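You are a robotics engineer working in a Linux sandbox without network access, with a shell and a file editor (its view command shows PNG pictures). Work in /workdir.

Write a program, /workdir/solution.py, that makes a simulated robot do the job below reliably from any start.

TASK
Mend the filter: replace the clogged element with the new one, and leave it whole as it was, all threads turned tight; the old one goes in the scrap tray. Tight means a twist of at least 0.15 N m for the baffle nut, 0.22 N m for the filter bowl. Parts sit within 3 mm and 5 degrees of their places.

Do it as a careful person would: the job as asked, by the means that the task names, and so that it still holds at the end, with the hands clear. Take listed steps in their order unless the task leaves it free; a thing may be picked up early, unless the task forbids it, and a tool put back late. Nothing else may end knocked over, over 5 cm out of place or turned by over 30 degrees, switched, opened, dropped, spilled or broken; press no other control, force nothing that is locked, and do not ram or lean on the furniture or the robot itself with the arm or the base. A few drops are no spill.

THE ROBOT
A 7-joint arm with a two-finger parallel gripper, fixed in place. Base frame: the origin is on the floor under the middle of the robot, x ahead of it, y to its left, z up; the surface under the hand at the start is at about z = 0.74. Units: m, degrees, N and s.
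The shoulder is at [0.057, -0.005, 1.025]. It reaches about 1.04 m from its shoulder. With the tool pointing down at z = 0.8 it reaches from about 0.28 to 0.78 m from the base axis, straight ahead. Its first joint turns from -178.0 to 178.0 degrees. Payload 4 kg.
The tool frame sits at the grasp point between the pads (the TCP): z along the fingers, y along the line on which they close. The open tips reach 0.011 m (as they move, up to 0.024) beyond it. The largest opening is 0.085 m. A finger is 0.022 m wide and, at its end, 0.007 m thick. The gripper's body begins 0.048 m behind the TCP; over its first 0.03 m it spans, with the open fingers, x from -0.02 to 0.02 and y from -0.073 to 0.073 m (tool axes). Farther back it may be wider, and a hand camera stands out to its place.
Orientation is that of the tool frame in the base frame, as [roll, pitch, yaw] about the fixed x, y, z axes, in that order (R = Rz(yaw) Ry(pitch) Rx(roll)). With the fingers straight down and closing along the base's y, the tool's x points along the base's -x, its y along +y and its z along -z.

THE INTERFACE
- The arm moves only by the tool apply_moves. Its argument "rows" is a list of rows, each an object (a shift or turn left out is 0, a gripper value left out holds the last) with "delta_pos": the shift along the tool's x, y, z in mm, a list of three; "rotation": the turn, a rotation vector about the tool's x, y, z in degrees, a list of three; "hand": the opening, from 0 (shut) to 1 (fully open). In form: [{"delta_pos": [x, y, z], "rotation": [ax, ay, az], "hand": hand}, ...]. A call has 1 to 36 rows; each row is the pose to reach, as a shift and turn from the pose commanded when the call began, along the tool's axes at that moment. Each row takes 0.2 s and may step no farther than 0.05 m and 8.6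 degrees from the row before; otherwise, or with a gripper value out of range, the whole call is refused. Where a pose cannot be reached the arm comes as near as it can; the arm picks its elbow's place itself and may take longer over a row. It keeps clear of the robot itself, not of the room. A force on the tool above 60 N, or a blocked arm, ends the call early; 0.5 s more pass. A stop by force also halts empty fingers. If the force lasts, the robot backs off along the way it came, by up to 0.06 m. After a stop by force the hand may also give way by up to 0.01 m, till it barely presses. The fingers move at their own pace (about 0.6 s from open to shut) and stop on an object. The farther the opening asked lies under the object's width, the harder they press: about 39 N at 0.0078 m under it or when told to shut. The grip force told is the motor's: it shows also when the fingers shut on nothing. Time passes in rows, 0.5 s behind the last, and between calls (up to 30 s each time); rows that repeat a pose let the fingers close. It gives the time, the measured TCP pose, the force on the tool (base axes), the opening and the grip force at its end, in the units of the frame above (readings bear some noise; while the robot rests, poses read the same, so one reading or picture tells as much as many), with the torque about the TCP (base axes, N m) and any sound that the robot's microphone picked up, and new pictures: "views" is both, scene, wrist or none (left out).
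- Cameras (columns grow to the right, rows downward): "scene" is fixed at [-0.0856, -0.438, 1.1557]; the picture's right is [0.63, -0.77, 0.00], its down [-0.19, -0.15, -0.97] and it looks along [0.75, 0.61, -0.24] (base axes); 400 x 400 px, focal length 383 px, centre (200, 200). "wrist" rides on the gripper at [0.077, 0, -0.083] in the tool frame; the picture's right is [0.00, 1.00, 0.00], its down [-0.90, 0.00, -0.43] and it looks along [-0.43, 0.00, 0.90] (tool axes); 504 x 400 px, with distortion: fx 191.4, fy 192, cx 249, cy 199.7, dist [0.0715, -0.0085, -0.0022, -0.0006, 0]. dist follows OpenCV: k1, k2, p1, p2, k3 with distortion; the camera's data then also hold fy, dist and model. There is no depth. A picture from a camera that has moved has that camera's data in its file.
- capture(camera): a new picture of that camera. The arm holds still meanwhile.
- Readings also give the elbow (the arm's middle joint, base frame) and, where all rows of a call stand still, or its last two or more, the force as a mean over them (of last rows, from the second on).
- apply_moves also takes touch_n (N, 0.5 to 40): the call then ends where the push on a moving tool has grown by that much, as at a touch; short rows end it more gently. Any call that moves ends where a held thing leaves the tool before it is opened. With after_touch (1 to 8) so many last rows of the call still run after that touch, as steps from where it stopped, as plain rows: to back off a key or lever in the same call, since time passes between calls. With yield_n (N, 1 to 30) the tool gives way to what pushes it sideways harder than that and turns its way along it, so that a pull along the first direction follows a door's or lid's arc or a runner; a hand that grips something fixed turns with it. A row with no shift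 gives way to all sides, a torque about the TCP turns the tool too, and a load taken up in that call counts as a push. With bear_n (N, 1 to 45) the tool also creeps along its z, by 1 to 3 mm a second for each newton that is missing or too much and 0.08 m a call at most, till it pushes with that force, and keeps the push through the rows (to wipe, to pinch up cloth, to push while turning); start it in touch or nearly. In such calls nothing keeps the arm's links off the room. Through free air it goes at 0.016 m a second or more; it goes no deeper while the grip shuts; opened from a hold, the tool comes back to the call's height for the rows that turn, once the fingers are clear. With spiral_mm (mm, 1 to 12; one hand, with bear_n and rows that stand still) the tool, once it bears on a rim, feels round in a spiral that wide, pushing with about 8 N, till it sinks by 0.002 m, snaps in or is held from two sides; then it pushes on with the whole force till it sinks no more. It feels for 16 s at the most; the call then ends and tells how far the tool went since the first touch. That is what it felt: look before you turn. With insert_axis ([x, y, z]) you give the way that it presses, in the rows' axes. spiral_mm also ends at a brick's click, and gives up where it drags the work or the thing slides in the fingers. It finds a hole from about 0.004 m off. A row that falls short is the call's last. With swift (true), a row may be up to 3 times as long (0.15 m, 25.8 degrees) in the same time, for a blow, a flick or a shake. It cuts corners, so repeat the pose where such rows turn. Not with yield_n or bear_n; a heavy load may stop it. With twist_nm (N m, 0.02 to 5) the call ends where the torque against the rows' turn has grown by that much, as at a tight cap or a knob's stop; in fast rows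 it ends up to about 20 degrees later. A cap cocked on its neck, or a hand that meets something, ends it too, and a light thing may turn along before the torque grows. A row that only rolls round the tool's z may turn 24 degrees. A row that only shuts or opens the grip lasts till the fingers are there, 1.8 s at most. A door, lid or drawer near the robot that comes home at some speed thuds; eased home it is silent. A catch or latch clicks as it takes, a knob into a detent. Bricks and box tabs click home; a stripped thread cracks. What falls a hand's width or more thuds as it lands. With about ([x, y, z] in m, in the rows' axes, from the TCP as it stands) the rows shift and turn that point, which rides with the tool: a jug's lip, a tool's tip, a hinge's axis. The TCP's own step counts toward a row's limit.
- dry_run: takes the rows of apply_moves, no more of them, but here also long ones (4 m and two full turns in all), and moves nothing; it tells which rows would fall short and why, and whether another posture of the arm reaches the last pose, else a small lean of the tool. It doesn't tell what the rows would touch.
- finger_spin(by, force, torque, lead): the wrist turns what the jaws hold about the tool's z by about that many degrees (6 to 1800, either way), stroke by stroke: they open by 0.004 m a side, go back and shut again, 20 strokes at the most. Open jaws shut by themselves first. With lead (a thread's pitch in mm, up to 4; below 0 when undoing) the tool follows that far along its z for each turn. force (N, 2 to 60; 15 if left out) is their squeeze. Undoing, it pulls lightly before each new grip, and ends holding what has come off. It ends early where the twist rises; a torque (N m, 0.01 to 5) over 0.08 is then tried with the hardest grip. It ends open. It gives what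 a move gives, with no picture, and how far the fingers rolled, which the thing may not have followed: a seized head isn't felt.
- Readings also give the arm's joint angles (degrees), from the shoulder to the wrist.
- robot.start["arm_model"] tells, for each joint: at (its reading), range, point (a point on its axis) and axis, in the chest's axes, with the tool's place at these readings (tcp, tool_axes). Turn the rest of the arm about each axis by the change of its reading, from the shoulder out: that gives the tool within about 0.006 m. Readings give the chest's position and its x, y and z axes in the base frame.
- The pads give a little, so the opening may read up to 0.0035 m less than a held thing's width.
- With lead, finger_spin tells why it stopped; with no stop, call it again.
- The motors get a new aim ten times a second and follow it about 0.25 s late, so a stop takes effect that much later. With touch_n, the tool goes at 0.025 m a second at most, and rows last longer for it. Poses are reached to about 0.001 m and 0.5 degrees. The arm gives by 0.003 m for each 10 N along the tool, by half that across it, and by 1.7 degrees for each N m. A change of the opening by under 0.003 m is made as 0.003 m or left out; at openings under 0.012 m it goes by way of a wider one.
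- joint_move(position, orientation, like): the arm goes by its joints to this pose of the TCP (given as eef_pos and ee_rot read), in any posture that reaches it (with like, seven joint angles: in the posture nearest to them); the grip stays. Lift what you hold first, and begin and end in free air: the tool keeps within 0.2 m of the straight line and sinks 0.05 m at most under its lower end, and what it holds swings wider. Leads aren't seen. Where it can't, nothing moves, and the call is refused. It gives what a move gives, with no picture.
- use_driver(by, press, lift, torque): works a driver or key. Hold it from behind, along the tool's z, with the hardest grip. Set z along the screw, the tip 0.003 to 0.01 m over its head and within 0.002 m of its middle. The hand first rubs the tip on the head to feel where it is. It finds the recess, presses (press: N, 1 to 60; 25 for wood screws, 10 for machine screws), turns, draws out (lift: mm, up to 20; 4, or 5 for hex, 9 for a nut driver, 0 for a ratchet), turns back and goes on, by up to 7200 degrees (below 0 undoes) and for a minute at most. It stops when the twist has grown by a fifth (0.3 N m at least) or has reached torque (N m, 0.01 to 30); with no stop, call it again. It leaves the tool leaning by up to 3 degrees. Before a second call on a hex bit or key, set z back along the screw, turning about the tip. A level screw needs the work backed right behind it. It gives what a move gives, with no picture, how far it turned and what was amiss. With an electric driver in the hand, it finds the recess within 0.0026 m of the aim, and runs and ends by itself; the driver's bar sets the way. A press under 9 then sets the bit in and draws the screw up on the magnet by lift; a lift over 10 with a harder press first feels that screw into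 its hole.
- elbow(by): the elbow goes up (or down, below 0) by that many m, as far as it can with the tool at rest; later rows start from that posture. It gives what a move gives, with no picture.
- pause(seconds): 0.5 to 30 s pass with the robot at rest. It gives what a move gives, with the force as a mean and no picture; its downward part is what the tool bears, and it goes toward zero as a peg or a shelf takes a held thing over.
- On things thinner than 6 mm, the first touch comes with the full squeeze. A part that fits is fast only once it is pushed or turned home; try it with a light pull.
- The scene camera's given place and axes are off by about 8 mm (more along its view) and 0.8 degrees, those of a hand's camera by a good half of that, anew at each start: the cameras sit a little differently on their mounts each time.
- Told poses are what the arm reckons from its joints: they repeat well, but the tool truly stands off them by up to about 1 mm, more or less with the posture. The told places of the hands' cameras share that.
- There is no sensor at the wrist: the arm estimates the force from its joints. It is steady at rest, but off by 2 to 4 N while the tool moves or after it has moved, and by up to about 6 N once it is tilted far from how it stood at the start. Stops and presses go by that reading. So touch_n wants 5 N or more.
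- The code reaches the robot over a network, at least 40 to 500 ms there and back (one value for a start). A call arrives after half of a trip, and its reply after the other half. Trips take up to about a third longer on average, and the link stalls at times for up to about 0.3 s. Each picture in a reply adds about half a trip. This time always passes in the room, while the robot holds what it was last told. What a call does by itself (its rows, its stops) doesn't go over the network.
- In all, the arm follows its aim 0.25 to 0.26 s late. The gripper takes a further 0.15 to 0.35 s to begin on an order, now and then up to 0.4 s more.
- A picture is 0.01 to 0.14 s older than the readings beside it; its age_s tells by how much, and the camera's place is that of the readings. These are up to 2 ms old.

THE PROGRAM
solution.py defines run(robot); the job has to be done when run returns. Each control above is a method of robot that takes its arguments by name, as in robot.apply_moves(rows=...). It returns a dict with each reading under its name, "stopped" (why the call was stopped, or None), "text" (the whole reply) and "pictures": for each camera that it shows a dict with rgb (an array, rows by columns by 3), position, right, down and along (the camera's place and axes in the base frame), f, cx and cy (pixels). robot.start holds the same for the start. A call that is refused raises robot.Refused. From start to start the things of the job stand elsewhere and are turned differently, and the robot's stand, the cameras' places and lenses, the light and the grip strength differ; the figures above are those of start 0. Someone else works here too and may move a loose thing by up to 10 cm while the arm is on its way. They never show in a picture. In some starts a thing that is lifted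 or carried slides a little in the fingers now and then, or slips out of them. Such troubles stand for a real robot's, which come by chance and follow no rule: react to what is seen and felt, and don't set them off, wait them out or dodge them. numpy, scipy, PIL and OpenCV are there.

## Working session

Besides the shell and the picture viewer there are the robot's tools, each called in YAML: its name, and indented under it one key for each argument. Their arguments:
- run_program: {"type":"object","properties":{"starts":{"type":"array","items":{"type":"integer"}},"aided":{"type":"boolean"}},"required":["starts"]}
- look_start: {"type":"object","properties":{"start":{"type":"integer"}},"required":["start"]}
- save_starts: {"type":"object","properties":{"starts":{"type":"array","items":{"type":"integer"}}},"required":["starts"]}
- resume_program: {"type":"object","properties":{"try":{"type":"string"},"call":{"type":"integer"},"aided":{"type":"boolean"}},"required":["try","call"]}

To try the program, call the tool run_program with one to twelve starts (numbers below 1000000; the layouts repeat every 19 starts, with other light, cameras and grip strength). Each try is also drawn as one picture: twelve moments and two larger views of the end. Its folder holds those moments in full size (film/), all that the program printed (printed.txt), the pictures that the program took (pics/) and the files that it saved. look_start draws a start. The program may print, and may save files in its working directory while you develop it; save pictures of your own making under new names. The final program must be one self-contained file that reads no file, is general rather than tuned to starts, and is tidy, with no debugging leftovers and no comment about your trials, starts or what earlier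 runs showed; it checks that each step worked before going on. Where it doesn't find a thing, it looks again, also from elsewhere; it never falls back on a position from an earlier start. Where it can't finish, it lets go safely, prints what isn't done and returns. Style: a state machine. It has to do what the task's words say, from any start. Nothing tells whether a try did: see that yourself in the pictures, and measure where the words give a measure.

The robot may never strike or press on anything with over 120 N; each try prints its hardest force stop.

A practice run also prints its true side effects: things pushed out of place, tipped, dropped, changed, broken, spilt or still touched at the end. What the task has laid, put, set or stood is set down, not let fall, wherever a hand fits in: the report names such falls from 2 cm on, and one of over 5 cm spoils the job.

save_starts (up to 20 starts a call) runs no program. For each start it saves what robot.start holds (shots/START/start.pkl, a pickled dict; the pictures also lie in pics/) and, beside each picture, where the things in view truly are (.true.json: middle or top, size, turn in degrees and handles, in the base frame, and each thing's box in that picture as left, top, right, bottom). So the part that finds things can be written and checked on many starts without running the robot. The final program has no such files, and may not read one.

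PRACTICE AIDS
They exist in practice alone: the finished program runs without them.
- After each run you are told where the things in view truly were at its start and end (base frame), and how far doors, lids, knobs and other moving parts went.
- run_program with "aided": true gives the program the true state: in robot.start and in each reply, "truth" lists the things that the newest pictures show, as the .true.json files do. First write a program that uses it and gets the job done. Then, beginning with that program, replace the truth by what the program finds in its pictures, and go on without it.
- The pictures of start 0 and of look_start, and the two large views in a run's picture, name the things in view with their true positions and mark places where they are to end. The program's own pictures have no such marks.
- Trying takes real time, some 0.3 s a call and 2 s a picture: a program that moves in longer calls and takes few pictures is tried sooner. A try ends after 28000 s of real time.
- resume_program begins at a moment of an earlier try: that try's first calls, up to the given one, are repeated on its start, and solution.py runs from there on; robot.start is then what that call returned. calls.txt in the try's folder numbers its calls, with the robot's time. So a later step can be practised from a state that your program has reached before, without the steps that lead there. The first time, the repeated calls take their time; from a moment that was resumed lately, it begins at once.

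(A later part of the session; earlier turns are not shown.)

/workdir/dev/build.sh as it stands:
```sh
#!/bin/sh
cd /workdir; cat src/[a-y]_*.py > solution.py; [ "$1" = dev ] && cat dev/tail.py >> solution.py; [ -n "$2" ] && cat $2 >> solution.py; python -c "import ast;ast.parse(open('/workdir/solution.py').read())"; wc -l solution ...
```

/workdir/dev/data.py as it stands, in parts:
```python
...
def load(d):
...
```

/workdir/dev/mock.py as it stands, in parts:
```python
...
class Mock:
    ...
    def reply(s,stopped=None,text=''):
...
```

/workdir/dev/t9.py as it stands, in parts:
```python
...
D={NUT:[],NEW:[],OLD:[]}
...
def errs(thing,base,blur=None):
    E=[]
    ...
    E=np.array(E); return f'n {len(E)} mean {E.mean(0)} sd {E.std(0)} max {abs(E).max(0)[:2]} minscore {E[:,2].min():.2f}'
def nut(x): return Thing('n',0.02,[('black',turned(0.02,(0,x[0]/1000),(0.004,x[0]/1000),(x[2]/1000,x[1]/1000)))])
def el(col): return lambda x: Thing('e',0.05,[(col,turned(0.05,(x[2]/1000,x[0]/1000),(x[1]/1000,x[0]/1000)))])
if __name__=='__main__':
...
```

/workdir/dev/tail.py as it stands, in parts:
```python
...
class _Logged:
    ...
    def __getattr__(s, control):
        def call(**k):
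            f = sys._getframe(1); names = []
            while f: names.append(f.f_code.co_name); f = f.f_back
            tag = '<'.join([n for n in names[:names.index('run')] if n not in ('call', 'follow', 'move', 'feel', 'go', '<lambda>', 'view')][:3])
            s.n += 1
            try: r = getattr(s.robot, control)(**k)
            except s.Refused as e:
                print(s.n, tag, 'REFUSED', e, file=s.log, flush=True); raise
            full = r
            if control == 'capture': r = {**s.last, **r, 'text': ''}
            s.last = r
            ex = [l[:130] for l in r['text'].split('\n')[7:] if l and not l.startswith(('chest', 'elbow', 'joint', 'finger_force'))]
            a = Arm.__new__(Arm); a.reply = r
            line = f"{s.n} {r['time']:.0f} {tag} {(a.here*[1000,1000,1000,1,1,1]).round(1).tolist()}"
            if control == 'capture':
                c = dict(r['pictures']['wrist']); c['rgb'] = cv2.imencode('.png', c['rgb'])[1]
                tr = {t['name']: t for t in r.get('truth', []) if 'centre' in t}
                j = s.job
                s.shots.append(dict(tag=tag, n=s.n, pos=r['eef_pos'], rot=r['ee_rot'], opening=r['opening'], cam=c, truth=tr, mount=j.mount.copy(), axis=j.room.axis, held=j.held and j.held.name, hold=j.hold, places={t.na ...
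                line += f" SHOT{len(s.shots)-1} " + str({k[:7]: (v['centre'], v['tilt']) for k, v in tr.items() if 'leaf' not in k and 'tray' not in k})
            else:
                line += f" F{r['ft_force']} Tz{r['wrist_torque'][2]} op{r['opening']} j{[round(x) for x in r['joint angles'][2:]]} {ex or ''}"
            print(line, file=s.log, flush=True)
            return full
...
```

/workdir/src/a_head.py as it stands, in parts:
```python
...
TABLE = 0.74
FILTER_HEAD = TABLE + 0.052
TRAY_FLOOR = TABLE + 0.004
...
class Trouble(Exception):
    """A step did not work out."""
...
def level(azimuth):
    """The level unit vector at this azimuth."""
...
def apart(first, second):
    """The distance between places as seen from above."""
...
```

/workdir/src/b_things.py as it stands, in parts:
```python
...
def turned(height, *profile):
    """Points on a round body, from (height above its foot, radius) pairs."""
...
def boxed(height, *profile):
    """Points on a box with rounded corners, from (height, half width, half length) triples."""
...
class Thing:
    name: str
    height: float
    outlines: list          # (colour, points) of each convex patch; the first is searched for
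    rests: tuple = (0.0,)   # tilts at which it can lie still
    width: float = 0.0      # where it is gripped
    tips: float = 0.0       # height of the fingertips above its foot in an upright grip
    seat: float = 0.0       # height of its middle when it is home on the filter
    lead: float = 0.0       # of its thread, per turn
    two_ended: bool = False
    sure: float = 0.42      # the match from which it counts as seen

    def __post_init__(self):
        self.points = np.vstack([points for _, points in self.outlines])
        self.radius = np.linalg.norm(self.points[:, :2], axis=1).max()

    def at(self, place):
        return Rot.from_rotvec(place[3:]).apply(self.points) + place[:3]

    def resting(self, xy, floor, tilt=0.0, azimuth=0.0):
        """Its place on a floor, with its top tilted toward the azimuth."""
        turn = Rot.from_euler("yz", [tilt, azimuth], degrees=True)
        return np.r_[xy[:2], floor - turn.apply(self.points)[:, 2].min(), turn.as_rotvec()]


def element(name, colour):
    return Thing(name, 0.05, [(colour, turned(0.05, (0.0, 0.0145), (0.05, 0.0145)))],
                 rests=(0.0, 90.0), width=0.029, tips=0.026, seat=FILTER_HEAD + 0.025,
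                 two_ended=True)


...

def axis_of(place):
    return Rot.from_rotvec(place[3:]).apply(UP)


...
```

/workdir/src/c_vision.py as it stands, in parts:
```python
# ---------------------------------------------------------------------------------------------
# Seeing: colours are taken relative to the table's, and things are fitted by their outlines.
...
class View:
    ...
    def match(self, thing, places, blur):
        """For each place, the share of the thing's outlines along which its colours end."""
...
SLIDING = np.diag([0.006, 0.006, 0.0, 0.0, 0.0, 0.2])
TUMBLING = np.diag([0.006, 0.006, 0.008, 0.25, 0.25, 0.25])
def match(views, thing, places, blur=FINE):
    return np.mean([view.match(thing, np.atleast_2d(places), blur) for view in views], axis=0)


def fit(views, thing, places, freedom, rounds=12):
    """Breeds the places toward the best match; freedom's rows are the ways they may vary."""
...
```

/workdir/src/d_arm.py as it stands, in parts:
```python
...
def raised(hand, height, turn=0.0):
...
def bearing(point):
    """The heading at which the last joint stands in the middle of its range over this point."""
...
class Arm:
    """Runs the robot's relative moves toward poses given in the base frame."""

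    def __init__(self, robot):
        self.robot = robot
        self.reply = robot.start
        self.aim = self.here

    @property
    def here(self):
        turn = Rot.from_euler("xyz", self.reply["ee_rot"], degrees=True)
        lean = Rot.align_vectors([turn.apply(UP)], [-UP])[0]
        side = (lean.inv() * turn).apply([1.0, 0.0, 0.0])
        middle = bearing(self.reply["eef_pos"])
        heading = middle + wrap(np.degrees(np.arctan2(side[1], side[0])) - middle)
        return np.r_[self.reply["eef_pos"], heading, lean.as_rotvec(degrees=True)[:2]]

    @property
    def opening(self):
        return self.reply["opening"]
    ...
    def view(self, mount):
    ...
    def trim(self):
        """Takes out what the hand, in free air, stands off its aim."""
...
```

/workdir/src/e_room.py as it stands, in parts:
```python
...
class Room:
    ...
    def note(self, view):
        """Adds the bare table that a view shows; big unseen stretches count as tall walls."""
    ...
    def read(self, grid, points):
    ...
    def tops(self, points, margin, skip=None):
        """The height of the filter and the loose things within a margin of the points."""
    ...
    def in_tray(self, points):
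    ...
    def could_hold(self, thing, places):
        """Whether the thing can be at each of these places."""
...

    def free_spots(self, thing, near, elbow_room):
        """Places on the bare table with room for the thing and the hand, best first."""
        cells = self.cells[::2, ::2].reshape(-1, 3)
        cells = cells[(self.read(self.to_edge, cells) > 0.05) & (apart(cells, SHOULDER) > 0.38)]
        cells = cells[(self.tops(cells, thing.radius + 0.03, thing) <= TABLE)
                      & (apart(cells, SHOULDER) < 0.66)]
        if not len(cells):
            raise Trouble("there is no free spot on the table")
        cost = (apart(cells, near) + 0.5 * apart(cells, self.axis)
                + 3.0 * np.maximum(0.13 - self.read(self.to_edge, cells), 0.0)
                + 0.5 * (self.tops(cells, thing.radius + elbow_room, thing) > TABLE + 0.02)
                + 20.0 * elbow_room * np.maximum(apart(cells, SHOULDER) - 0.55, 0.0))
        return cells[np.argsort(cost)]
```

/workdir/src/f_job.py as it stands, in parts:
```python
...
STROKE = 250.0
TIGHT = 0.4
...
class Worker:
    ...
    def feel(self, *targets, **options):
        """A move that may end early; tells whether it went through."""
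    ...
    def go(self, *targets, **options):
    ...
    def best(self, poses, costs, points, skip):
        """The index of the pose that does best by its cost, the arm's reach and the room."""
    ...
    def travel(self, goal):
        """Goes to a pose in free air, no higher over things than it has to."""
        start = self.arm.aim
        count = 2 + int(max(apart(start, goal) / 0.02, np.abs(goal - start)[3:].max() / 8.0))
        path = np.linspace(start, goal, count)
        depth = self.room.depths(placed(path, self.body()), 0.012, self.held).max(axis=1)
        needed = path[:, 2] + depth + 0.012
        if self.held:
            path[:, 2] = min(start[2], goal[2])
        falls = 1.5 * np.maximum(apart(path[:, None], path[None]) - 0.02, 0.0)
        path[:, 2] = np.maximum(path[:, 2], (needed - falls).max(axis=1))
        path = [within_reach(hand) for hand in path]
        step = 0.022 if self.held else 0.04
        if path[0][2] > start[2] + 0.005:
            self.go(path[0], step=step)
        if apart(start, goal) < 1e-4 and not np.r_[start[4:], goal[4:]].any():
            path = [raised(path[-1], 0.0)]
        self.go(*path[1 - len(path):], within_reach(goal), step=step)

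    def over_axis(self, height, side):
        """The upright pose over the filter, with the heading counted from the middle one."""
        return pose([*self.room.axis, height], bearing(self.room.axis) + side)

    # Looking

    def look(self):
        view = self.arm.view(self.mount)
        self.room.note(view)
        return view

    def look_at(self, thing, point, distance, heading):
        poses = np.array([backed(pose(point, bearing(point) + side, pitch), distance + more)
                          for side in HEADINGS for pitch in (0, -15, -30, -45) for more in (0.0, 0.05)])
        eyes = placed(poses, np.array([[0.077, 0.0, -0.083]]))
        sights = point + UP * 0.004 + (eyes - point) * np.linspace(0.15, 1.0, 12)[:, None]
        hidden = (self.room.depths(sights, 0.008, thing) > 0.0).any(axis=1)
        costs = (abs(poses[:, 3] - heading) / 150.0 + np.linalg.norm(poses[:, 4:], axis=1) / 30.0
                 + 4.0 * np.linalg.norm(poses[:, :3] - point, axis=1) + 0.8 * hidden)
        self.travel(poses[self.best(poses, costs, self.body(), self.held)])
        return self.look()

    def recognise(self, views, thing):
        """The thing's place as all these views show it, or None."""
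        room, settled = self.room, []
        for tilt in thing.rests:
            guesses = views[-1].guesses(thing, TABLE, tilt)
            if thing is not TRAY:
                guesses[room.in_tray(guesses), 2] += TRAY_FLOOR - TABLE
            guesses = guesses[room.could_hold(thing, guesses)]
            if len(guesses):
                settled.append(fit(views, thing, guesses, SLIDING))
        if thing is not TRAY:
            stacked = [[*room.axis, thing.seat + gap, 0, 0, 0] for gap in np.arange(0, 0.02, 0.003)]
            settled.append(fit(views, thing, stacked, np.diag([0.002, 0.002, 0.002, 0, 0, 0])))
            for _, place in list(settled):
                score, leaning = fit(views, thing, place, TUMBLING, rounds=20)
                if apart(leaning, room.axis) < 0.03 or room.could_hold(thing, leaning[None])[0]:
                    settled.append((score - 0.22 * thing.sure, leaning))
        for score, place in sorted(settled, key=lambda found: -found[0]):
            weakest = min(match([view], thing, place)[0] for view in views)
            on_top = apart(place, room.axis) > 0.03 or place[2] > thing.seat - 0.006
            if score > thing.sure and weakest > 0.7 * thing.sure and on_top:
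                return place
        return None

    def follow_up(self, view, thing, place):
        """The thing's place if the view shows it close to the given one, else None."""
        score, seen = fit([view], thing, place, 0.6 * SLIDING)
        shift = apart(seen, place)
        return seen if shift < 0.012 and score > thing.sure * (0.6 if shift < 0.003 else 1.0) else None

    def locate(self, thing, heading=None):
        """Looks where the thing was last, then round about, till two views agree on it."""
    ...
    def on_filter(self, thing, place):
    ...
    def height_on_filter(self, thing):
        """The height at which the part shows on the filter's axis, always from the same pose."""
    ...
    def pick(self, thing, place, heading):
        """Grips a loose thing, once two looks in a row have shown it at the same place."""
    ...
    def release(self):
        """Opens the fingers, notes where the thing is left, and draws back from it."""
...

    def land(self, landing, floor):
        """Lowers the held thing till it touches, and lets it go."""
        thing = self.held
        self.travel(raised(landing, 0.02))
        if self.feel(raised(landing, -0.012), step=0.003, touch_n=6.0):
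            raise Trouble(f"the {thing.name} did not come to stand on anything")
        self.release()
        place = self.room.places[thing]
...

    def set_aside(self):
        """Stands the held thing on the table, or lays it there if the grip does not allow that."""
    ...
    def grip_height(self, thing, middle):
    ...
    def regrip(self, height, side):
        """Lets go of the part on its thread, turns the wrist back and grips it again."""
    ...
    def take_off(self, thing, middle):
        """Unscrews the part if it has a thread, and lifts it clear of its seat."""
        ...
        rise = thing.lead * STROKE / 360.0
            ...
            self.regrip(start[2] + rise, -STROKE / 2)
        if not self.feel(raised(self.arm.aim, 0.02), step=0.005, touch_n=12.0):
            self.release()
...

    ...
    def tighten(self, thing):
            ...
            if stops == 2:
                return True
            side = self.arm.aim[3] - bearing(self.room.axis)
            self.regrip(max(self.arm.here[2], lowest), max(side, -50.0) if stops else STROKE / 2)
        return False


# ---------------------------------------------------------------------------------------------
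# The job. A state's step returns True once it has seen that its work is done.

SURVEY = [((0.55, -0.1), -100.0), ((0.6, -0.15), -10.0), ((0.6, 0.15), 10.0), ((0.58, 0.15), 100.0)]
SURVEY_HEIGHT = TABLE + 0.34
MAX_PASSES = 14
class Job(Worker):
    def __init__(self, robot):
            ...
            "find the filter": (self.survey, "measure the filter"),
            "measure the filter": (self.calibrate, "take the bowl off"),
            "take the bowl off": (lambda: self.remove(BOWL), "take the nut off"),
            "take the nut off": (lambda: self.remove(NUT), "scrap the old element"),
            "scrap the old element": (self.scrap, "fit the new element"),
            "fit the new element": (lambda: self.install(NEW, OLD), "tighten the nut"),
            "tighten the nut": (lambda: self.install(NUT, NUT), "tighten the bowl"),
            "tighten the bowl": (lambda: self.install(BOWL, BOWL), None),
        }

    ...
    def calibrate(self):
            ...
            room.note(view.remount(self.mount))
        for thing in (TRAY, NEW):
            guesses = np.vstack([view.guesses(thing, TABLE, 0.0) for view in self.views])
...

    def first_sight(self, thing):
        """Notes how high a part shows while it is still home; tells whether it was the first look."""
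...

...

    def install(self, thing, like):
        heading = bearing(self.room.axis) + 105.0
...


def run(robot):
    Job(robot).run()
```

```bash
cd /workdir; cat > dev/ed.py <<'E'
def sub(f,a,b):
    f='/workdir/'+f; s=open(f).read(); assert s.count(a)==1,(f,s.count(a),a); open(f,'w').write(s.replace(a,b))
def between(f,a,b,new):
    f='/workdir/'+f; s=open(f).read(); assert s.count(a)==1,(f,s.count(a),a); i=s.index(a); j=s.index(b,i+1); open(f,'w').write(s[:i]+new+s[j:])
E
cd dev; python - <<'E'
from ed import *
B='src/b_things.py'; C='src/c_vision.py'; R='src/e_room.py'; J='src/f_job.py'
sub(B,'''    outlines: list          # (colour, points) of each convex patch; the first is searched for
''','''    points: np.ndarray      # on its outside
    outlines: list          # (colour, points) of each convex patch; the first is searched for
''')
sub(B,'''    def __post_init__(self):
        self.points = np.vstack([points for _, points in self.outlines])
        self.radius = np.linalg.norm(self.points[:, :2], axis=1).max()
''','''    @property
    def radius(self):
        return np.linalg.norm(self.points[:, :2], axis=1).max()
''')
between(B,'def element(','def axis_of','''def element(name, colour, halo):
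    """Its patch leaves out the foot, which lies in shade, and is wider by the colour's halo."""
    return Thing(name, 0.05, turned(0.05, (0.0, 0.0145), (0.05, 0.0145)),
                 [(colour, turned(0.05, (0.005, 0.0145 + halo), (0.0497, 0.0145 + halo)))],
                 rests=(0.0, 90.0), width=0.029, tips=0.026, seat=FILTER_HEAD + 0.025,
                 two_ended=True)


DRAIN = FILTER_HEAD + 0.102
THREAD = 0.006
DOME = (0.083, 0.027), (0.091, 0.02), (0.096, 0.006)
BOWL = Thing("filter bowl", 0.107, turned(0.107, (0.0, 0.029), (0.024, 0.029), *DOME, (0.107, 0.0055)),
             [("brass", turned(0.107, (0.097, 0.0055), (0.107, 0.0055))),
              ("black", turned(0.107, (0.0, 0.029), (0.006, 0.029))),
              ("pale", turned(0.107, *DOME)),
              ("pale", turned(0.107, (0.024, 0.027), *DOME)),
              ("solid", turned(0.107, (0.0, 0.029), (0.024, 0.029), *DOME))],
             rests=(0.0, 92.0), width=0.054, tips=0.049, seat=FILTER_HEAD + 0.0535, lead=0.002,
             sure=0.26)
NUT = Thing("baffle nut", 0.02, turned(0.02, (0.0, 0.018), (0.004, 0.018), (0.02, 0.0135)),
            [("black", turned(0.02, (0.0, 0.0177), (0.004, 0.0177), (0.019, 0.0127)))],
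            rests=(0.0, 106.0, 180.0), width=0.0275, tips=0.0055, seat=FILTER_HEAD + 0.06,
            lead=0.001)
OLD = element("clogged element", "brown", 0.0)
NEW = element("new element", "pale", 0.001)
TUB = boxed(0.035, (0.0, 0.047, 0.062), (0.035, 0.05, 0.065))
TRAY = Thing("scrap tray", 0.035, TUB, [("red", TUB)])


''')
sub(C,'''    return np.mean([view.match(thing, np.atleast_2d(places), blur) for view in views], axis=0)
''','''    """How well each place matches in the two views that show it best."""
    scores = [view.match(thing, np.atleast_2d(places), blur) for view in views]
    return np.sort(scores, axis=0)[-2:].mean(axis=0)
''')
sub(R,'''    def free_spots(''','''    def could_prop(self, thing, place):
        """Whether there is anything for the thing to lean on at this place."""
        points = thing.at(place)
        return (self.tops(points, 0.006, thing).max() > TABLE
                or self.read(self.into_wall, points).max() > -0.015)

    def free_spots(''')
sub(R,'''        cost = (apart(cells, near) + 0.5 * apart(cells, self.axis)
''','''        others = [place for other, place in self.places.items()
                  if other is not thing and apart(place, self.axis) > 0.03]
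        cost = (apart(cells, near) + 0.5 * apart(cells, self.axis)
                + sum(1.5 * np.maximum(0.15 - apart(cells, place), 0.0) for place in others)
''')
between(J,'    def recognise(','    def follow_up','''    def recognise(self, views, thing):
        """The thing's place as two of these views (or the only one) show it, or None."""
        room, settled = self.room, []
        for tilt in thing.rests:
            guesses = np.vstack([view.guesses(thing, TABLE, tilt) for view in views])
            if thing is not TRAY:
                guesses[room.in_tray(guesses), 2] += TRAY_FLOOR - TABLE
                guesses = guesses[room.could_hold(thing, guesses)]
            if len(guesses):
                settled.append(fit(views, thing, guesses, SLIDING))
        if thing is not TRAY:
            stacked = [[*room.axis, thing.seat + gap, 0, 0, 0] for gap in np.arange(0, 0.02, 0.003)]
            settled.append(fit(views, thing, stacked, np.diag([0.002, 0.002, 0.002, 0, 0, 0])))
            for _, place in list(settled):
                score, leaning = fit(views, thing, place, TUMBLING, rounds=20)
                if room.could_prop(thing, leaning) and (apart(leaning, room.axis) < 0.03
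                                                        or room.could_hold(thing, leaning[None])[0]):
                    settled.append((score - 0.22 * thing.sure, leaning))
        for score, place in sorted(settled, key=lambda found: -found[0]):
            weaker = sorted(match([view], thing, place)[0] for view in views)[-2:][0]
            on_top = apart(place, room.axis) > 0.03 or place[2] > thing.seat - 0.006
            if score > thing.sure and weaker > 0.7 * thing.sure and on_top:
                return place
        return None

''')
between(J,'    def land(','        self.release()','''    def lower(self, goal, leeway=0.0):
        """Lowers the held thing till it bears, and tells how far short of the pose it is then.

        A stop well short of it is felt again; with a leeway, also that far to each side.
        """
        sides = [leeway * level(goal[3] + turn) for turn in (0, 180, 90, 270) if leeway]
        for shift in (0.0, 0.0, *sides, 0.0):
            below = raised(goal, -0.005)
            below[:3] += shift
            above = raised(below, self.arm.aim[2] + 0.001 - below[2])
            self.feel(above, below, step=0.003, touch_n=6.0)
            gap = self.arm.here[2] - goal[2]
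            if gap < 0.003:
                break
        return gap

    def land(self, landing, floor):
        """Sets the held thing down and lets it go."""
        thing = self.held
        self.travel(raised(landing, 0.025))
        self.lower(landing)
''')
between(J,'        if not self.feel(raised(self.arm.aim, 0.02), step=0.005, touch_n=12.0)','# ------','''        start = self.arm.aim
        if not any(self.feel(raised(start, 0.02), step=0.005, touch_n=12.0) for _ in range(3)):
            self.lower(start)
            self.release()
            raise Trouble(f"the {thing.name} does not come off")

    def put_on(self, thing):
        """Brings the held part onto its seat, or onto the first turn of its thread."""
        side = STROKE / 2 if thing.lead else np.clip(self.arm.aim[3] - bearing(self.room.axis), -90, 120)
        seated = self.over_axis(thing.seat + self.hold[2], side)
        top = self.room.tops(self.room.axis[None], 0.02, thing)[0]
        self.travel(raised(seated, top + 0.018 - (thing.seat - thing.height / 2)))
        self.arm.trim()
        if not (self.catch_thread(raised(seated, THREAD)) if thing.lead
                else self.lower(seated, 0.001) < 0.014):
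            raise Trouble(f"the {thing.name} does not go on")

    def catch_thread(self, start):
        """Gives the held part a stroke under a light push, till a pull shows that it has caught."""
        for _ in range(3):
            if self.lower(start, 0.0012) > 0.02:
                break
            pressed = raised(self.arm.aim, -0.002)
            self.go(pressed)
            self.feel(raised(pressed, -0.002, -STROKE), turn=12.0, twist_nm=TIGHT)
            resting = raised(self.arm.aim, self.arm.here[2] - self.arm.aim[2])
            self.go(raised(resting, 0.005))
            caught = self.arm.here[2] - resting[2] < 0.0033
            if caught:
                self.go(resting)
                return True
            self.go(raised(start, self.arm.aim[2] - start[2]))
        return False

    def tighten(self, thing):
        """Turns the part on its thread till the twist has stopped it twice, or the fingers slip."""
        lowest, stops = self.grip_height(thing, thing.seat), 0
        side = self.arm.aim[3] - bearing(self.room.axis)
        for _ in range(int(THREAD / thing.lead * 360.0 / STROKE) + 5):
            turn = 70.0 if stops else STROKE
            self.regrip(np.clip(self.arm.here[2], lowest, lowest + THREAD), max(side, turn - STROKE / 2))
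            pressed = raised(self.arm.aim, -0.0015)
            self.go(pressed)
            self.feel(raised(pressed, -thing.lead * turn / 360.0, -turn),
                      turn=5.0 if stops else 12.0, twist_nm=TIGHT)
            side = self.arm.aim[3] - bearing(self.room.axis)
            stops += "torque grew" in (self.arm.reply["stopped"] or "")
            if stops == 2:
                break


''')
sub(J,'needed = path[:, 2] + depth + 0.012','needed = path[:, 2] + depth + (0.018 if self.held else 0.012)')
between(J,'        for thing in (TRAY, NEW):','    def first_sight','''        return True

    def take_stock(self):
        """Finds the loose things in the pictures so far, or else looks for them."""
        for thing in (TRAY, NEW):
            place = self.recognise(self.views, thing)
            self.room.places[thing] = self.locate(thing) if place is None else place
            self.room.note(self.views[-1])
        return True

''')
sub(J,'''(self.calibrate, "take the bowl off"),
''','''(self.calibrate, "find the loose things"),
            "find the loose things": (self.take_stock, "take the bowl off"),
''')
between(J,'    def install(','def run(robot)','''    def install(self, thing):
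        heading = bearing(self.room.axis) + 105.0
        place = self.locate(thing, heading)
        if self.on_filter(thing, place):
            self.take_off(thing, place[2])
            self.set_aside()
            return False
        self.pick(thing, place, heading)
        if abs(self.slant) > 0.2 or np.linalg.norm(self.arm.aim[4:]) > 1.0:
            self.set_aside()
            return False
        self.put_on(thing)
        if thing.lead:
            self.tighten(thing)
        self.release()
        height = self.height_on_filter(thing)
        if height is None:
            raise Trouble(f"the {thing.name} is not to be seen on the filter")
        self.room.places[thing] = np.r_[self.room.axis, thing.seat, 0.0, 0.0, 0.0]
        if abs(height - self.home.get(thing, self.home[OLD])) > (0.0025 if thing.lead else 0.006):
            raise Trouble(f"the {thing.name} is not home")
        return True


''')
sub(J,'self.install(NEW, OLD)','self.install(NEW)'); sub(J,'self.install(NUT, NUT)','self.install(NUT)'); sub(J,'self.install(BOWL, BOWL)','self.install(BOWL)')
sub('dev/tail.py',"op{r['opening']} j","op{r['opening']} g{r['finger_force']} j")
sub('dev/tail.py',"""def run(robot):
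    global print""","""_lower = Worker.lower
def _lower_logged(self, *a):
    self.arm.view(self.mount); return _lower(self, *a)
Worker.lower = _lower_logged
def run(robot):
    global print""")
sub('dev/t9.py',"return Thing('n',0.02,[","return Thing('n',0.02,NUT.points,[");sub('dev/t9.py',"Thing('e',0.05,[","Thing('e',0.05,NEW.points,[")
E
cd ..; dev/build.sh dev; python dev/mock.py 0 0 1 2 3 4 5 6 7; cd dev; python -c "
from t9 import *
for t in D: print(t.name, errs(t,t))
D[NEW]=[d for d in D[NEW] if d[3][2]<.8]; print(errs(NEW,NEW))"
```

```text
1161 solution.py
[261] The filter is mended.
== 0 ok=True t=474 pics=34 drops=0 cpu=6 0 []
[258] The filter is mended.
== 1 ok=True t=474 pics=34 drops=0 cpu=6 0 []
[258] The filter is mended.
== 2 ok=True t=473 pics=34 drops=0 cpu=6 0 []
[274] The filter is mended.
== 3 ok=True t=501 pics=37 drops=0 cpu=7 0 []
[258] The filter is mended.
== 4 ok=True t=473 pics=34 drops=0 cpu=6 0 []
[259] The filter is mended.
== 5 ok=True t=476 pics=34 drops=0 cpu=6 0 []
[258] The filter is mended.
== 6 ok=True t=476 pics=34 drops=0 cpu=6 0 []
[274] The filter is mended.
== 7 ok=True t=493 pics=37 drops=0 cpu=7 0 []
baffle nut n 28 mean [0.157 0.13  0.861] sd [0.363 0.306 0.035] max [0.729 0.878] minscore 0.77
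new element n 42 mean [-0.186 -0.127  0.794] sd [0.794 0.41  0.115] max [2.092 0.889] minscore 0.56
clogged element n 11 mean [-0.128 -0.036  0.867] sd [0.478 0.238 0.021] max [1.186 0.544] minscore 0.83
n 31 mean [ 0.215 -0.129  0.854] sd [0.427 0.44  0.06 ] max [0.971 0.889] minscore 0.75
```

run_program:
  starts: [209,211,212,214,215,216,218,219,220,223,224,226]
  aided: true

```text
start 209: the program ran to its end; ended at 666 s after 283 calls; force stops 0; side effects: none; picture: runs/022_start209/film.png
truly, at the start (base frame, m): element middle [0.545, 0.258, 0.765], turned 107.0 degrees; filter bowl middle [0.618, -0.148, 0.846], turned -90.0 degrees; scrap tray top [0.583, 0.096, 0.744], turned -171.0 degrees
truly, at the end (base frame, m): filter bowl middle [0.618, -0.148, 0.846], turned 90.0 degrees; clogged element middle [0.583, 0.096, 0.769], turned -110.0 degrees; scrap tray top [0.583, 0.096, 0.744], turned -171.0 degrees; air filter leaflet middle [0.805, -0.097, 0.873], turned -100.0 degrees; scrap tray middle [0.583, 0.096, 0.757], turned -171.0 degrees
[137] fit the new element: the new element has moved
[283] The filter is mended.

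start 211: the program ran to its end; ended at 629 s after 283 calls; force stops 0; side effects: none; picture: runs/022_start211/film.png
truly, at the start (base frame, m): element middle [0.544, 0.245, 0.765], turned -107.0 degrees; filter bowl middle [0.518, -0.048, 0.846], turned -90.0 degrees; scrap tray top [0.624, 0.152, 0.744], turned 98.0 degrees
truly, at the end (base frame, m): filter bowl middle [0.518, -0.048, 0.846], turned 92.0 degrees; clogged element middle [0.624, 0.155, 0.769], turned -89.0 degrees; scrap tray top [0.624, 0.152, 0.744], turned 98.0 degrees; scrap tray middle [0.624, 0.152, 0.757], turned 98.0 degrees; air filter leaflet middle [0.82, 0.021, 0.873], turned -93.0 degrees
[135] fit the new element: the new element has moved
[283] The filter is mended.

start 212: the program ran to its end; ended at 682 s after 263 calls; force stops 0; side effects: none; picture: runs/022_start212/film.png
truly, at the start (base frame, m): element middle [0.498, 0.072, 0.765], turned 175.0 degrees; filter bowl middle [0.568, -0.148, 0.846], turned -90.0 degrees; scrap tray top [0.695, -0.003, 0.744], turned 59.0 degrees
truly, at the end (base frame, m): filter bowl middle [0.568, -0.148, 0.846], turned 88.0 degrees; clogged element middle [0.696, -0.001, 0.769], turned -89.0 degrees; scrap tray top [0.695, -0.003, 0.744], turned 58.0 degrees; scrap tray middle [0.695, -0.003, 0.757], turned 58.0 degrees; air filter leaflet middle [0.923, 0.023, 0.873], turned -89.0 degrees
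[263] The filter is mended.

start 214: the program ran to its end; ended at 648 s after 270 calls; force stops 0; side effects: none; picture: runs/022_start214/film.png
truly, at the start (base frame, m): element middle [0.596, 0.012, 0.765], turned -158.0 degrees; filter bowl middle [0.618, -0.098, 0.846], turned -90.0 degrees; scrap tray top [0.627, 0.148, 0.744], turned -51.0 degrees
truly, at the end (base frame, m): filter bowl middle [0.618, -0.098, 0.846], turned 96.0 degrees; clogged element middle [0.629, 0.148, 0.769], turned -81.0 degrees; scrap tray top [0.627, 0.148, 0.744], turned -51.0 degrees; scrap tray middle [0.627, 0.148, 0.757], turned -51.0 degrees; air filter leaflet middle [0.897, 0.07, 0.873], turned -72.0 degrees
[270] The filter is mended.

start 215: the program ran to its end; ended at 698 s after 275 calls; force stops 0; side effects: none; picture: runs/022_start215/film.png
truly, at the start (base frame, m): element middle [0.701, 0.245, 0.765], turned 147.0 degrees; filter bowl middle [0.668, -0.048, 0.846], turned -90.0 degrees; scrap tray top [0.631, 0.106, 0.744], turned -2.0 degrees
truly, at the end (base frame, m): filter bowl middle [0.668, -0.048, 0.846], turned 95.0 degrees; clogged element middle [0.632, 0.108, 0.769], turned -121.0 degrees; scrap tray top [0.631, 0.106, 0.744], turned -2.0 degrees; scrap tray middle [0.631, 0.106, 0.757], turned -2.0 degrees; air filter leaflet middle [0.937, 0.12, 0.873], turned -82.0 degrees
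[275] The filter is mended.

start 216: the program ran to its end; ended at 616 s after 283 calls; force stops 0; side effects: none; picture: runs/022_start216/film.png
truly, at the start (base frame, m): element middle [0.51, 0.101, 0.765], turned -120.0 degrees; filter bowl middle [0.568, -0.198, 0.846], turned -90.0 degrees; scrap tray top [0.635, -0.076, 0.744], turned 36.0 degrees; scrap tray middle [0.635, -0.076, 0.757], turned 36.0 degrees
truly, at the end (base frame, m): filter bowl middle [0.568, -0.198, 0.846], turned 102.0 degrees; clogged element middle [0.637, -0.079, 0.769], turned 179.0 degrees; scrap tray top [0.635, -0.076, 0.744], turned 36.0 degrees; scrap tray middle [0.635, -0.076, 0.757], turned 36.0 degrees; air filter leaflet middle [0.857, -0.076, 0.873], turned -96.0 degrees
[283] The filter is mended.

start 218: the program ran to its end; ended at 617 s after 280 calls; force stops 0; side effects: none; picture: runs/022_start218/film.png
truly, at the start (base frame, m): element middle [0.639, 0.212, 0.765], turned -179.0 degrees; filter bowl middle [0.618, -0.148, 0.846], turned -90.0 degrees; scrap tray top [0.58, 0.038, 0.744], turned -48.0 degrees
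truly, at the end (base frame, m): filter bowl middle [0.618, -0.148, 0.846], turned 80.0 degrees; clogged element middle [0.58, 0.038, 0.769], turned -176.0 degrees; scrap tray top [0.58, 0.038, 0.744], turned -49.0 degrees; scrap tray middle [0.58, 0.038, 0.757], turned -49.0 degrees; air filter leaflet middle [0.887, -0.1, 0.873], turned -109.0 degrees
[280] The filter is mended.

start 219: the program ran to its end; ended at 702 s after 310 calls; force stops 0; side effects: none; picture: runs/022_start219/film.png
truly, at the start (base frame, m): element middle [0.713, 0.122, 0.765], turned 21.0 degrees; filter bowl middle [0.668, 0.002, 0.846], turned -90.0 degrees; scrap tray top [0.632, 0.259, 0.744], turned -51.0 degrees
truly, at the end (base frame, m): filter bowl middle [0.668, 0.002, 0.846], turned 103.0 degrees; clogged element middle [0.631, 0.268, 0.759], turned -140.0 degrees; scrap tray middle [0.632, 0.26, 0.757], turned -51.0 degrees; air filter leaflet middle [0.944, 0.177, 0.873], turned -98.0 degrees
[116] scrap the old element: the clogged element slipped out of the fingers
[257] tighten the bowl: the filter bowl slipped out of the fingers
[310] The filter is mended.

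start 220: the program ran to its end; ended at 628 s after 274 calls; force stops 0; side effects: none; picture: runs/022_start220/film.png
truly, at the start (base frame, m): element middle [0.746, 0.077, 0.765], turned 40.0 degrees; filter bowl middle [0.718, -0.048, 0.846], turned -90.0 degrees; scrap tray top [0.68, 0.236, 0.744], turned 124.0 degrees
truly, at the end (base frame, m): filter bowl middle [0.718, -0.048, 0.846], turned 101.0 degrees; clogged element middle [0.682, 0.236, 0.769], turned -81.0 degrees; scrap tray top [0.68, 0.236, 0.744], turned 125.0 degrees; air filter leaflet middle [0.998, 0.044, 0.873], turned -84.0 degrees; scrap tray middle [0.68, 0.236, 0.757], turned 125.0 degrees
[274] The filter is mended.

start 223: the program ran to its end; ended at 605 s after 278 calls; force stops 0; side effects: none; picture: runs/022_start223/film.png
truly, at the start (base frame, m): element middle [0.653, 0.239, 0.765], turned -173.0 degrees; filter bowl middle [0.568, -0.048, 0.846], turned -90.0 degrees; scrap tray top [0.643, 0.118, 0.744], turned -102.0 degrees
truly, at the end (base frame, m): filter bowl middle [0.568, -0.048, 0.846], turned 94.0 degrees; clogged element middle [0.643, 0.119, 0.769], turned -95.0 degrees; scrap tray top [0.643, 0.118, 0.744], turned -102.0 degrees; scrap tray middle [0.643, 0.118, 0.757], turned -102.0 degrees; air filter leaflet middle [0.85, 0.012, 0.873], turned -95.0 degrees
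[278] The filter is mended.

start 224: the program ran to its end; ended at 679 s after 270 calls; force stops 0; side effects: none; picture: runs/022_start224/film.png
truly, at the start (base frame, m): element middle [0.675, 0.18, 0.765], turned -54.0 degrees; filter bowl middle [0.618, -0.098, 0.846], turned -90.0 degrees; scrap tray top [0.579, 0.054, 0.744], turned -120.0 degrees; scrap tray middle [0.579, 0.054, 0.757], turned -120.0 degrees
truly, at the end (base frame, m): filter bowl middle [0.618, -0.098, 0.846], turned 97.0 degrees; clogged element middle [0.578, 0.052, 0.769], turned 60.0 degrees; scrap tray top [0.579, 0.054, 0.744], turned -120.0 degrees; scrap tray middle [0.579, 0.054, 0.757], turned -120.0 degrees; air filter leaflet middle [0.922, -0.002, 0.873], turned -102.0 degrees
[270] The filter is mended.

start 226: the program ran to its end; ended at 701 s after 299 calls; force stops 0; side effects: none; picture: runs/022_start226/film.png
truly, at the start (base frame, m): element middle [0.748, 0.246, 0.765], turned 82.0 degrees; filter bowl middle [0.668, -0.098, 0.846], turned -90.0 degrees; scrap tray top [0.771, 0.04, 0.744], turned -130.0 degrees
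truly, at the end (base frame, m): filter bowl middle [0.668, -0.098, 0.846], turned 101.0 degrees; clogged element middle [0.771, 0.04, 0.769], turned -101.0 degrees; scrap tray top [0.771, 0.04, 0.744], turned -130.0 degrees; scrap tray middle [0.771, 0.04, 0.757], turned -130.0 degrees; air filter leaflet middle [1.019, 0.011, 0.873], turned -86.0 degrees
[299] The filter is mended.
```

```bash
cd /workdir; cat > dev/sum.py <<'E'
import re,sys,glob,pickle,numpy as np
for d in sorted(glob.glob(f'/workdir/runs/{sys.argv[1]}*')):
    L=open(d+'/log.txt').read().split('\n'); out=[]; g=[]; prev=None; tot=0; heard=[]
    for l in L:
        m=re.match(r'(\d+) (\d+) (\S+) \[([^\]]*)\] F\[([^\]]*)\] Tz(\S+) op(\S+) g(\S+)',l)
        if not m: continue
        n,tag,p,F,Tz,op,gr=int(m[1]),m[3],eval(m[4]),eval(m[5]),float(m[6]),float(m[7]),float(m[8])
        if 'close_on' in tag: g.append(gr)
        if 'heard' in l: heard.append(f"{n}:{re.search(r'heard: ([a-z ,]*)',l)[1]}")
        if tag.startswith('lower'): out.append(f"{'L' if 'land' in tag else 'P'}{p[2]:.0f}"); tot=0
        if tag.startswith(('tighten','catch')) and prev[3]-p[3]>1 or 'torque grew' in l:
            tot+=prev[3]-p[3]
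            if 'torque grew' in l: out.append(f'[{tot:.0f} z{p[2]:.0f}]')
            elif prev[3]-p[3]<100: out.append(f'({tot:.0f})')
        prev=p
    print(d[-8:],f'g{np.median(g):.0f}',' '.join(out),heard)
E
python dev/sum.py 022; python - <<'E'
import sys; sys.path.insert(0,'/workdir/dev')
import pickle,glob
for d in sorted(glob.glob('/workdir/runs/022*')):
    S=pickle.load(open(d+'/shots.pkl','rb'))
    print(d[-3:],[(s['tag'][:6],s['truth'].get('filter bowl',{}).get('yaw')) for s in S[-3:]],[(s['truth']['baffle nut']['yaw']) for s in S if 'baffle nut' in s['truth'] and ('height_on' in s['tag'] or 'catch' in s['tag']) and s['truth']['baffle nut']['centre'][2]>.8])
E
```

```text
start209 g40 L812 L770 L794 P842 P878 [2177 z874] [2179 z874] P868 [1090 z865] [1095 z865] []
start211 g29 L811 L771 L794 P843 P878 [2193 z871] [2209 z871] P868 [1095 z861] [1095 z863] []
start212 g25 L810 L770 L794 P842 P877 [2191 z871] [2233 z871] P868 [1084 z861] [1090 z862] []
start214 g31 L811 L770 L794 P842 P877 [2186 z871] [2195 z871] P869 [1079 z863] [1087 z863] []
start215 g28 L811 L770 L794 P854 P854 P854 P853 P842 P882 P882 P881 P882 P877 [2178 z872] [2180 z872] P868 [1095 z863] [1097 z863] []
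start216 g40 L812 L770 L794 P842 P881 P882 P882 P877 [2176 z873] [2179 z873] P868 [1070 z864] [1077 z864] []
start218 g24 L837 L838 L838 L770 L795 P842 P877 [2250 z872] [2260 z872] P868 [1079 z863] [1081 z863] []
start219 g26 L810 L770 L782 P842 P882 P883 P878 [2196 z870] [2213 z871] P868 [1095 z862] [1108 z862] ['116:thud', '257:thud']
start220 g43 L811 L770 L794 P842 P877 [2201 z873] [2203 z872] P868 [1072 z864] [1076 z864] []
start223 g23 L810 L770 L794 P842 P881 P881 P877 [2171 z872] [2196 z871] P868 [1092 z860] [1095 z862] []
start224 g38 L811 L770 L794 P842 P877 [2190 z871] [2202 z872] P868 [1086 z864] [1086 z864] []
start226 g29 L815 L815 L815 L770 L804 L804 L804 L791 P853 P854 P842 P877 [2182 z871] [2222 z871] P868 [1076 z862] [1082 z862] []
209 [('look<p', 72.0), ('_lower', 89.0), ('look<h', 90.0)] [-90.0, -10.0, -34.0, -34.0]
211 [('look<p', 73.0), ('_lower', 93.0), ('look<h', 92.0)] [-90.0, 4.0, -15.0]
212 [('look<p', 70.0), ('_lower', 88.0), ('look<h', 88.0)] [-90.0, -3.0, -23.0]
214 [('look<p', 79.0), ('_lower', 96.0), ('look<h', 96.0)] [-90.0, 5.0, -13.0]
215 [('look<p', 79.0), ('_lower', 95.0), ('look<h', 95.0)] [-90.0, 21.0, 1.0, 1.0]
216 [('look<p', 80.0), ('_lower', 98.0), ('look<h', 102.0)] [-90.0, 6.0, -15.0, -15.0]
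218 [('look<p', 64.0), ('_lower', 81.0), ('look<h', 80.0)] [-90.0, 3.0, -16.0]
219 [('look<p', 87.0), ('_lower', 100.0), ('look<h', 103.0)] [-90.0, 10.0, -11.0, -11.0]
220 [('look<p', 83.0), ('_lower', 97.0), ('look<h', 101.0)] [-90.0, 3.0, -20.0]
223 [('look<p', 75.0), ('_lower', 95.0), ('look<h', 94.0)] [-90.0, 3.0, -14.0, -14.0]
224 [('look<p', 80.0), ('_lower', 98.0), ('look<h', 97.0)] [-90.0, 36.0, 13.0, 13.0]
226 [('look<p', 73.0), ('_lower', 100.0), ('look<h', 101.0)] [-90.0, 12.0, -11.0, -11.0]
```

```bash
cd /workdir; python - <<'E'
import pickle
S=pickle.load(open('/workdir/runs/019_start16/shots.pkl','rb'))
for s in S[24:]: print(s['tag'],{k:v['yaw'] for k,v in s['truth'].items() if k in('baffle nut','filter bowl')})
E
grep -A8 "lower<land<set_aside" runs/022_start218/log.txt | head -12 | cut -c1-230; grep -B12 -m1 "lower<land<set_aside" runs/022_start218/log.txt | cut -c1-200;  grep  "lower<land" runs/022_start226/log.txt | cut -c1-330; grep -B3 -A3 "lower<land<scrap" runs/022_start219/log.txt | cut -c1-330
```

```text
look<pick<install {'baffle nut': -2.0, 'filter bowl': 60.0}
look<put_on<install {'baffle nut': 14.0, 'filter bowl': 60.0}
look<height_on_filter<install {'baffle nut': -8.0, 'filter bowl': 60.0}
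look<look_at<locate {'baffle nut': -8.0, 'filter bowl': 60.0}
look<pick<install {'baffle nut': -8.0, 'filter bowl': 60.0}
look<put_on<install {'filter bowl': 86.0}
look<height_on_filter<install {'filter bowl': 83.0}
```

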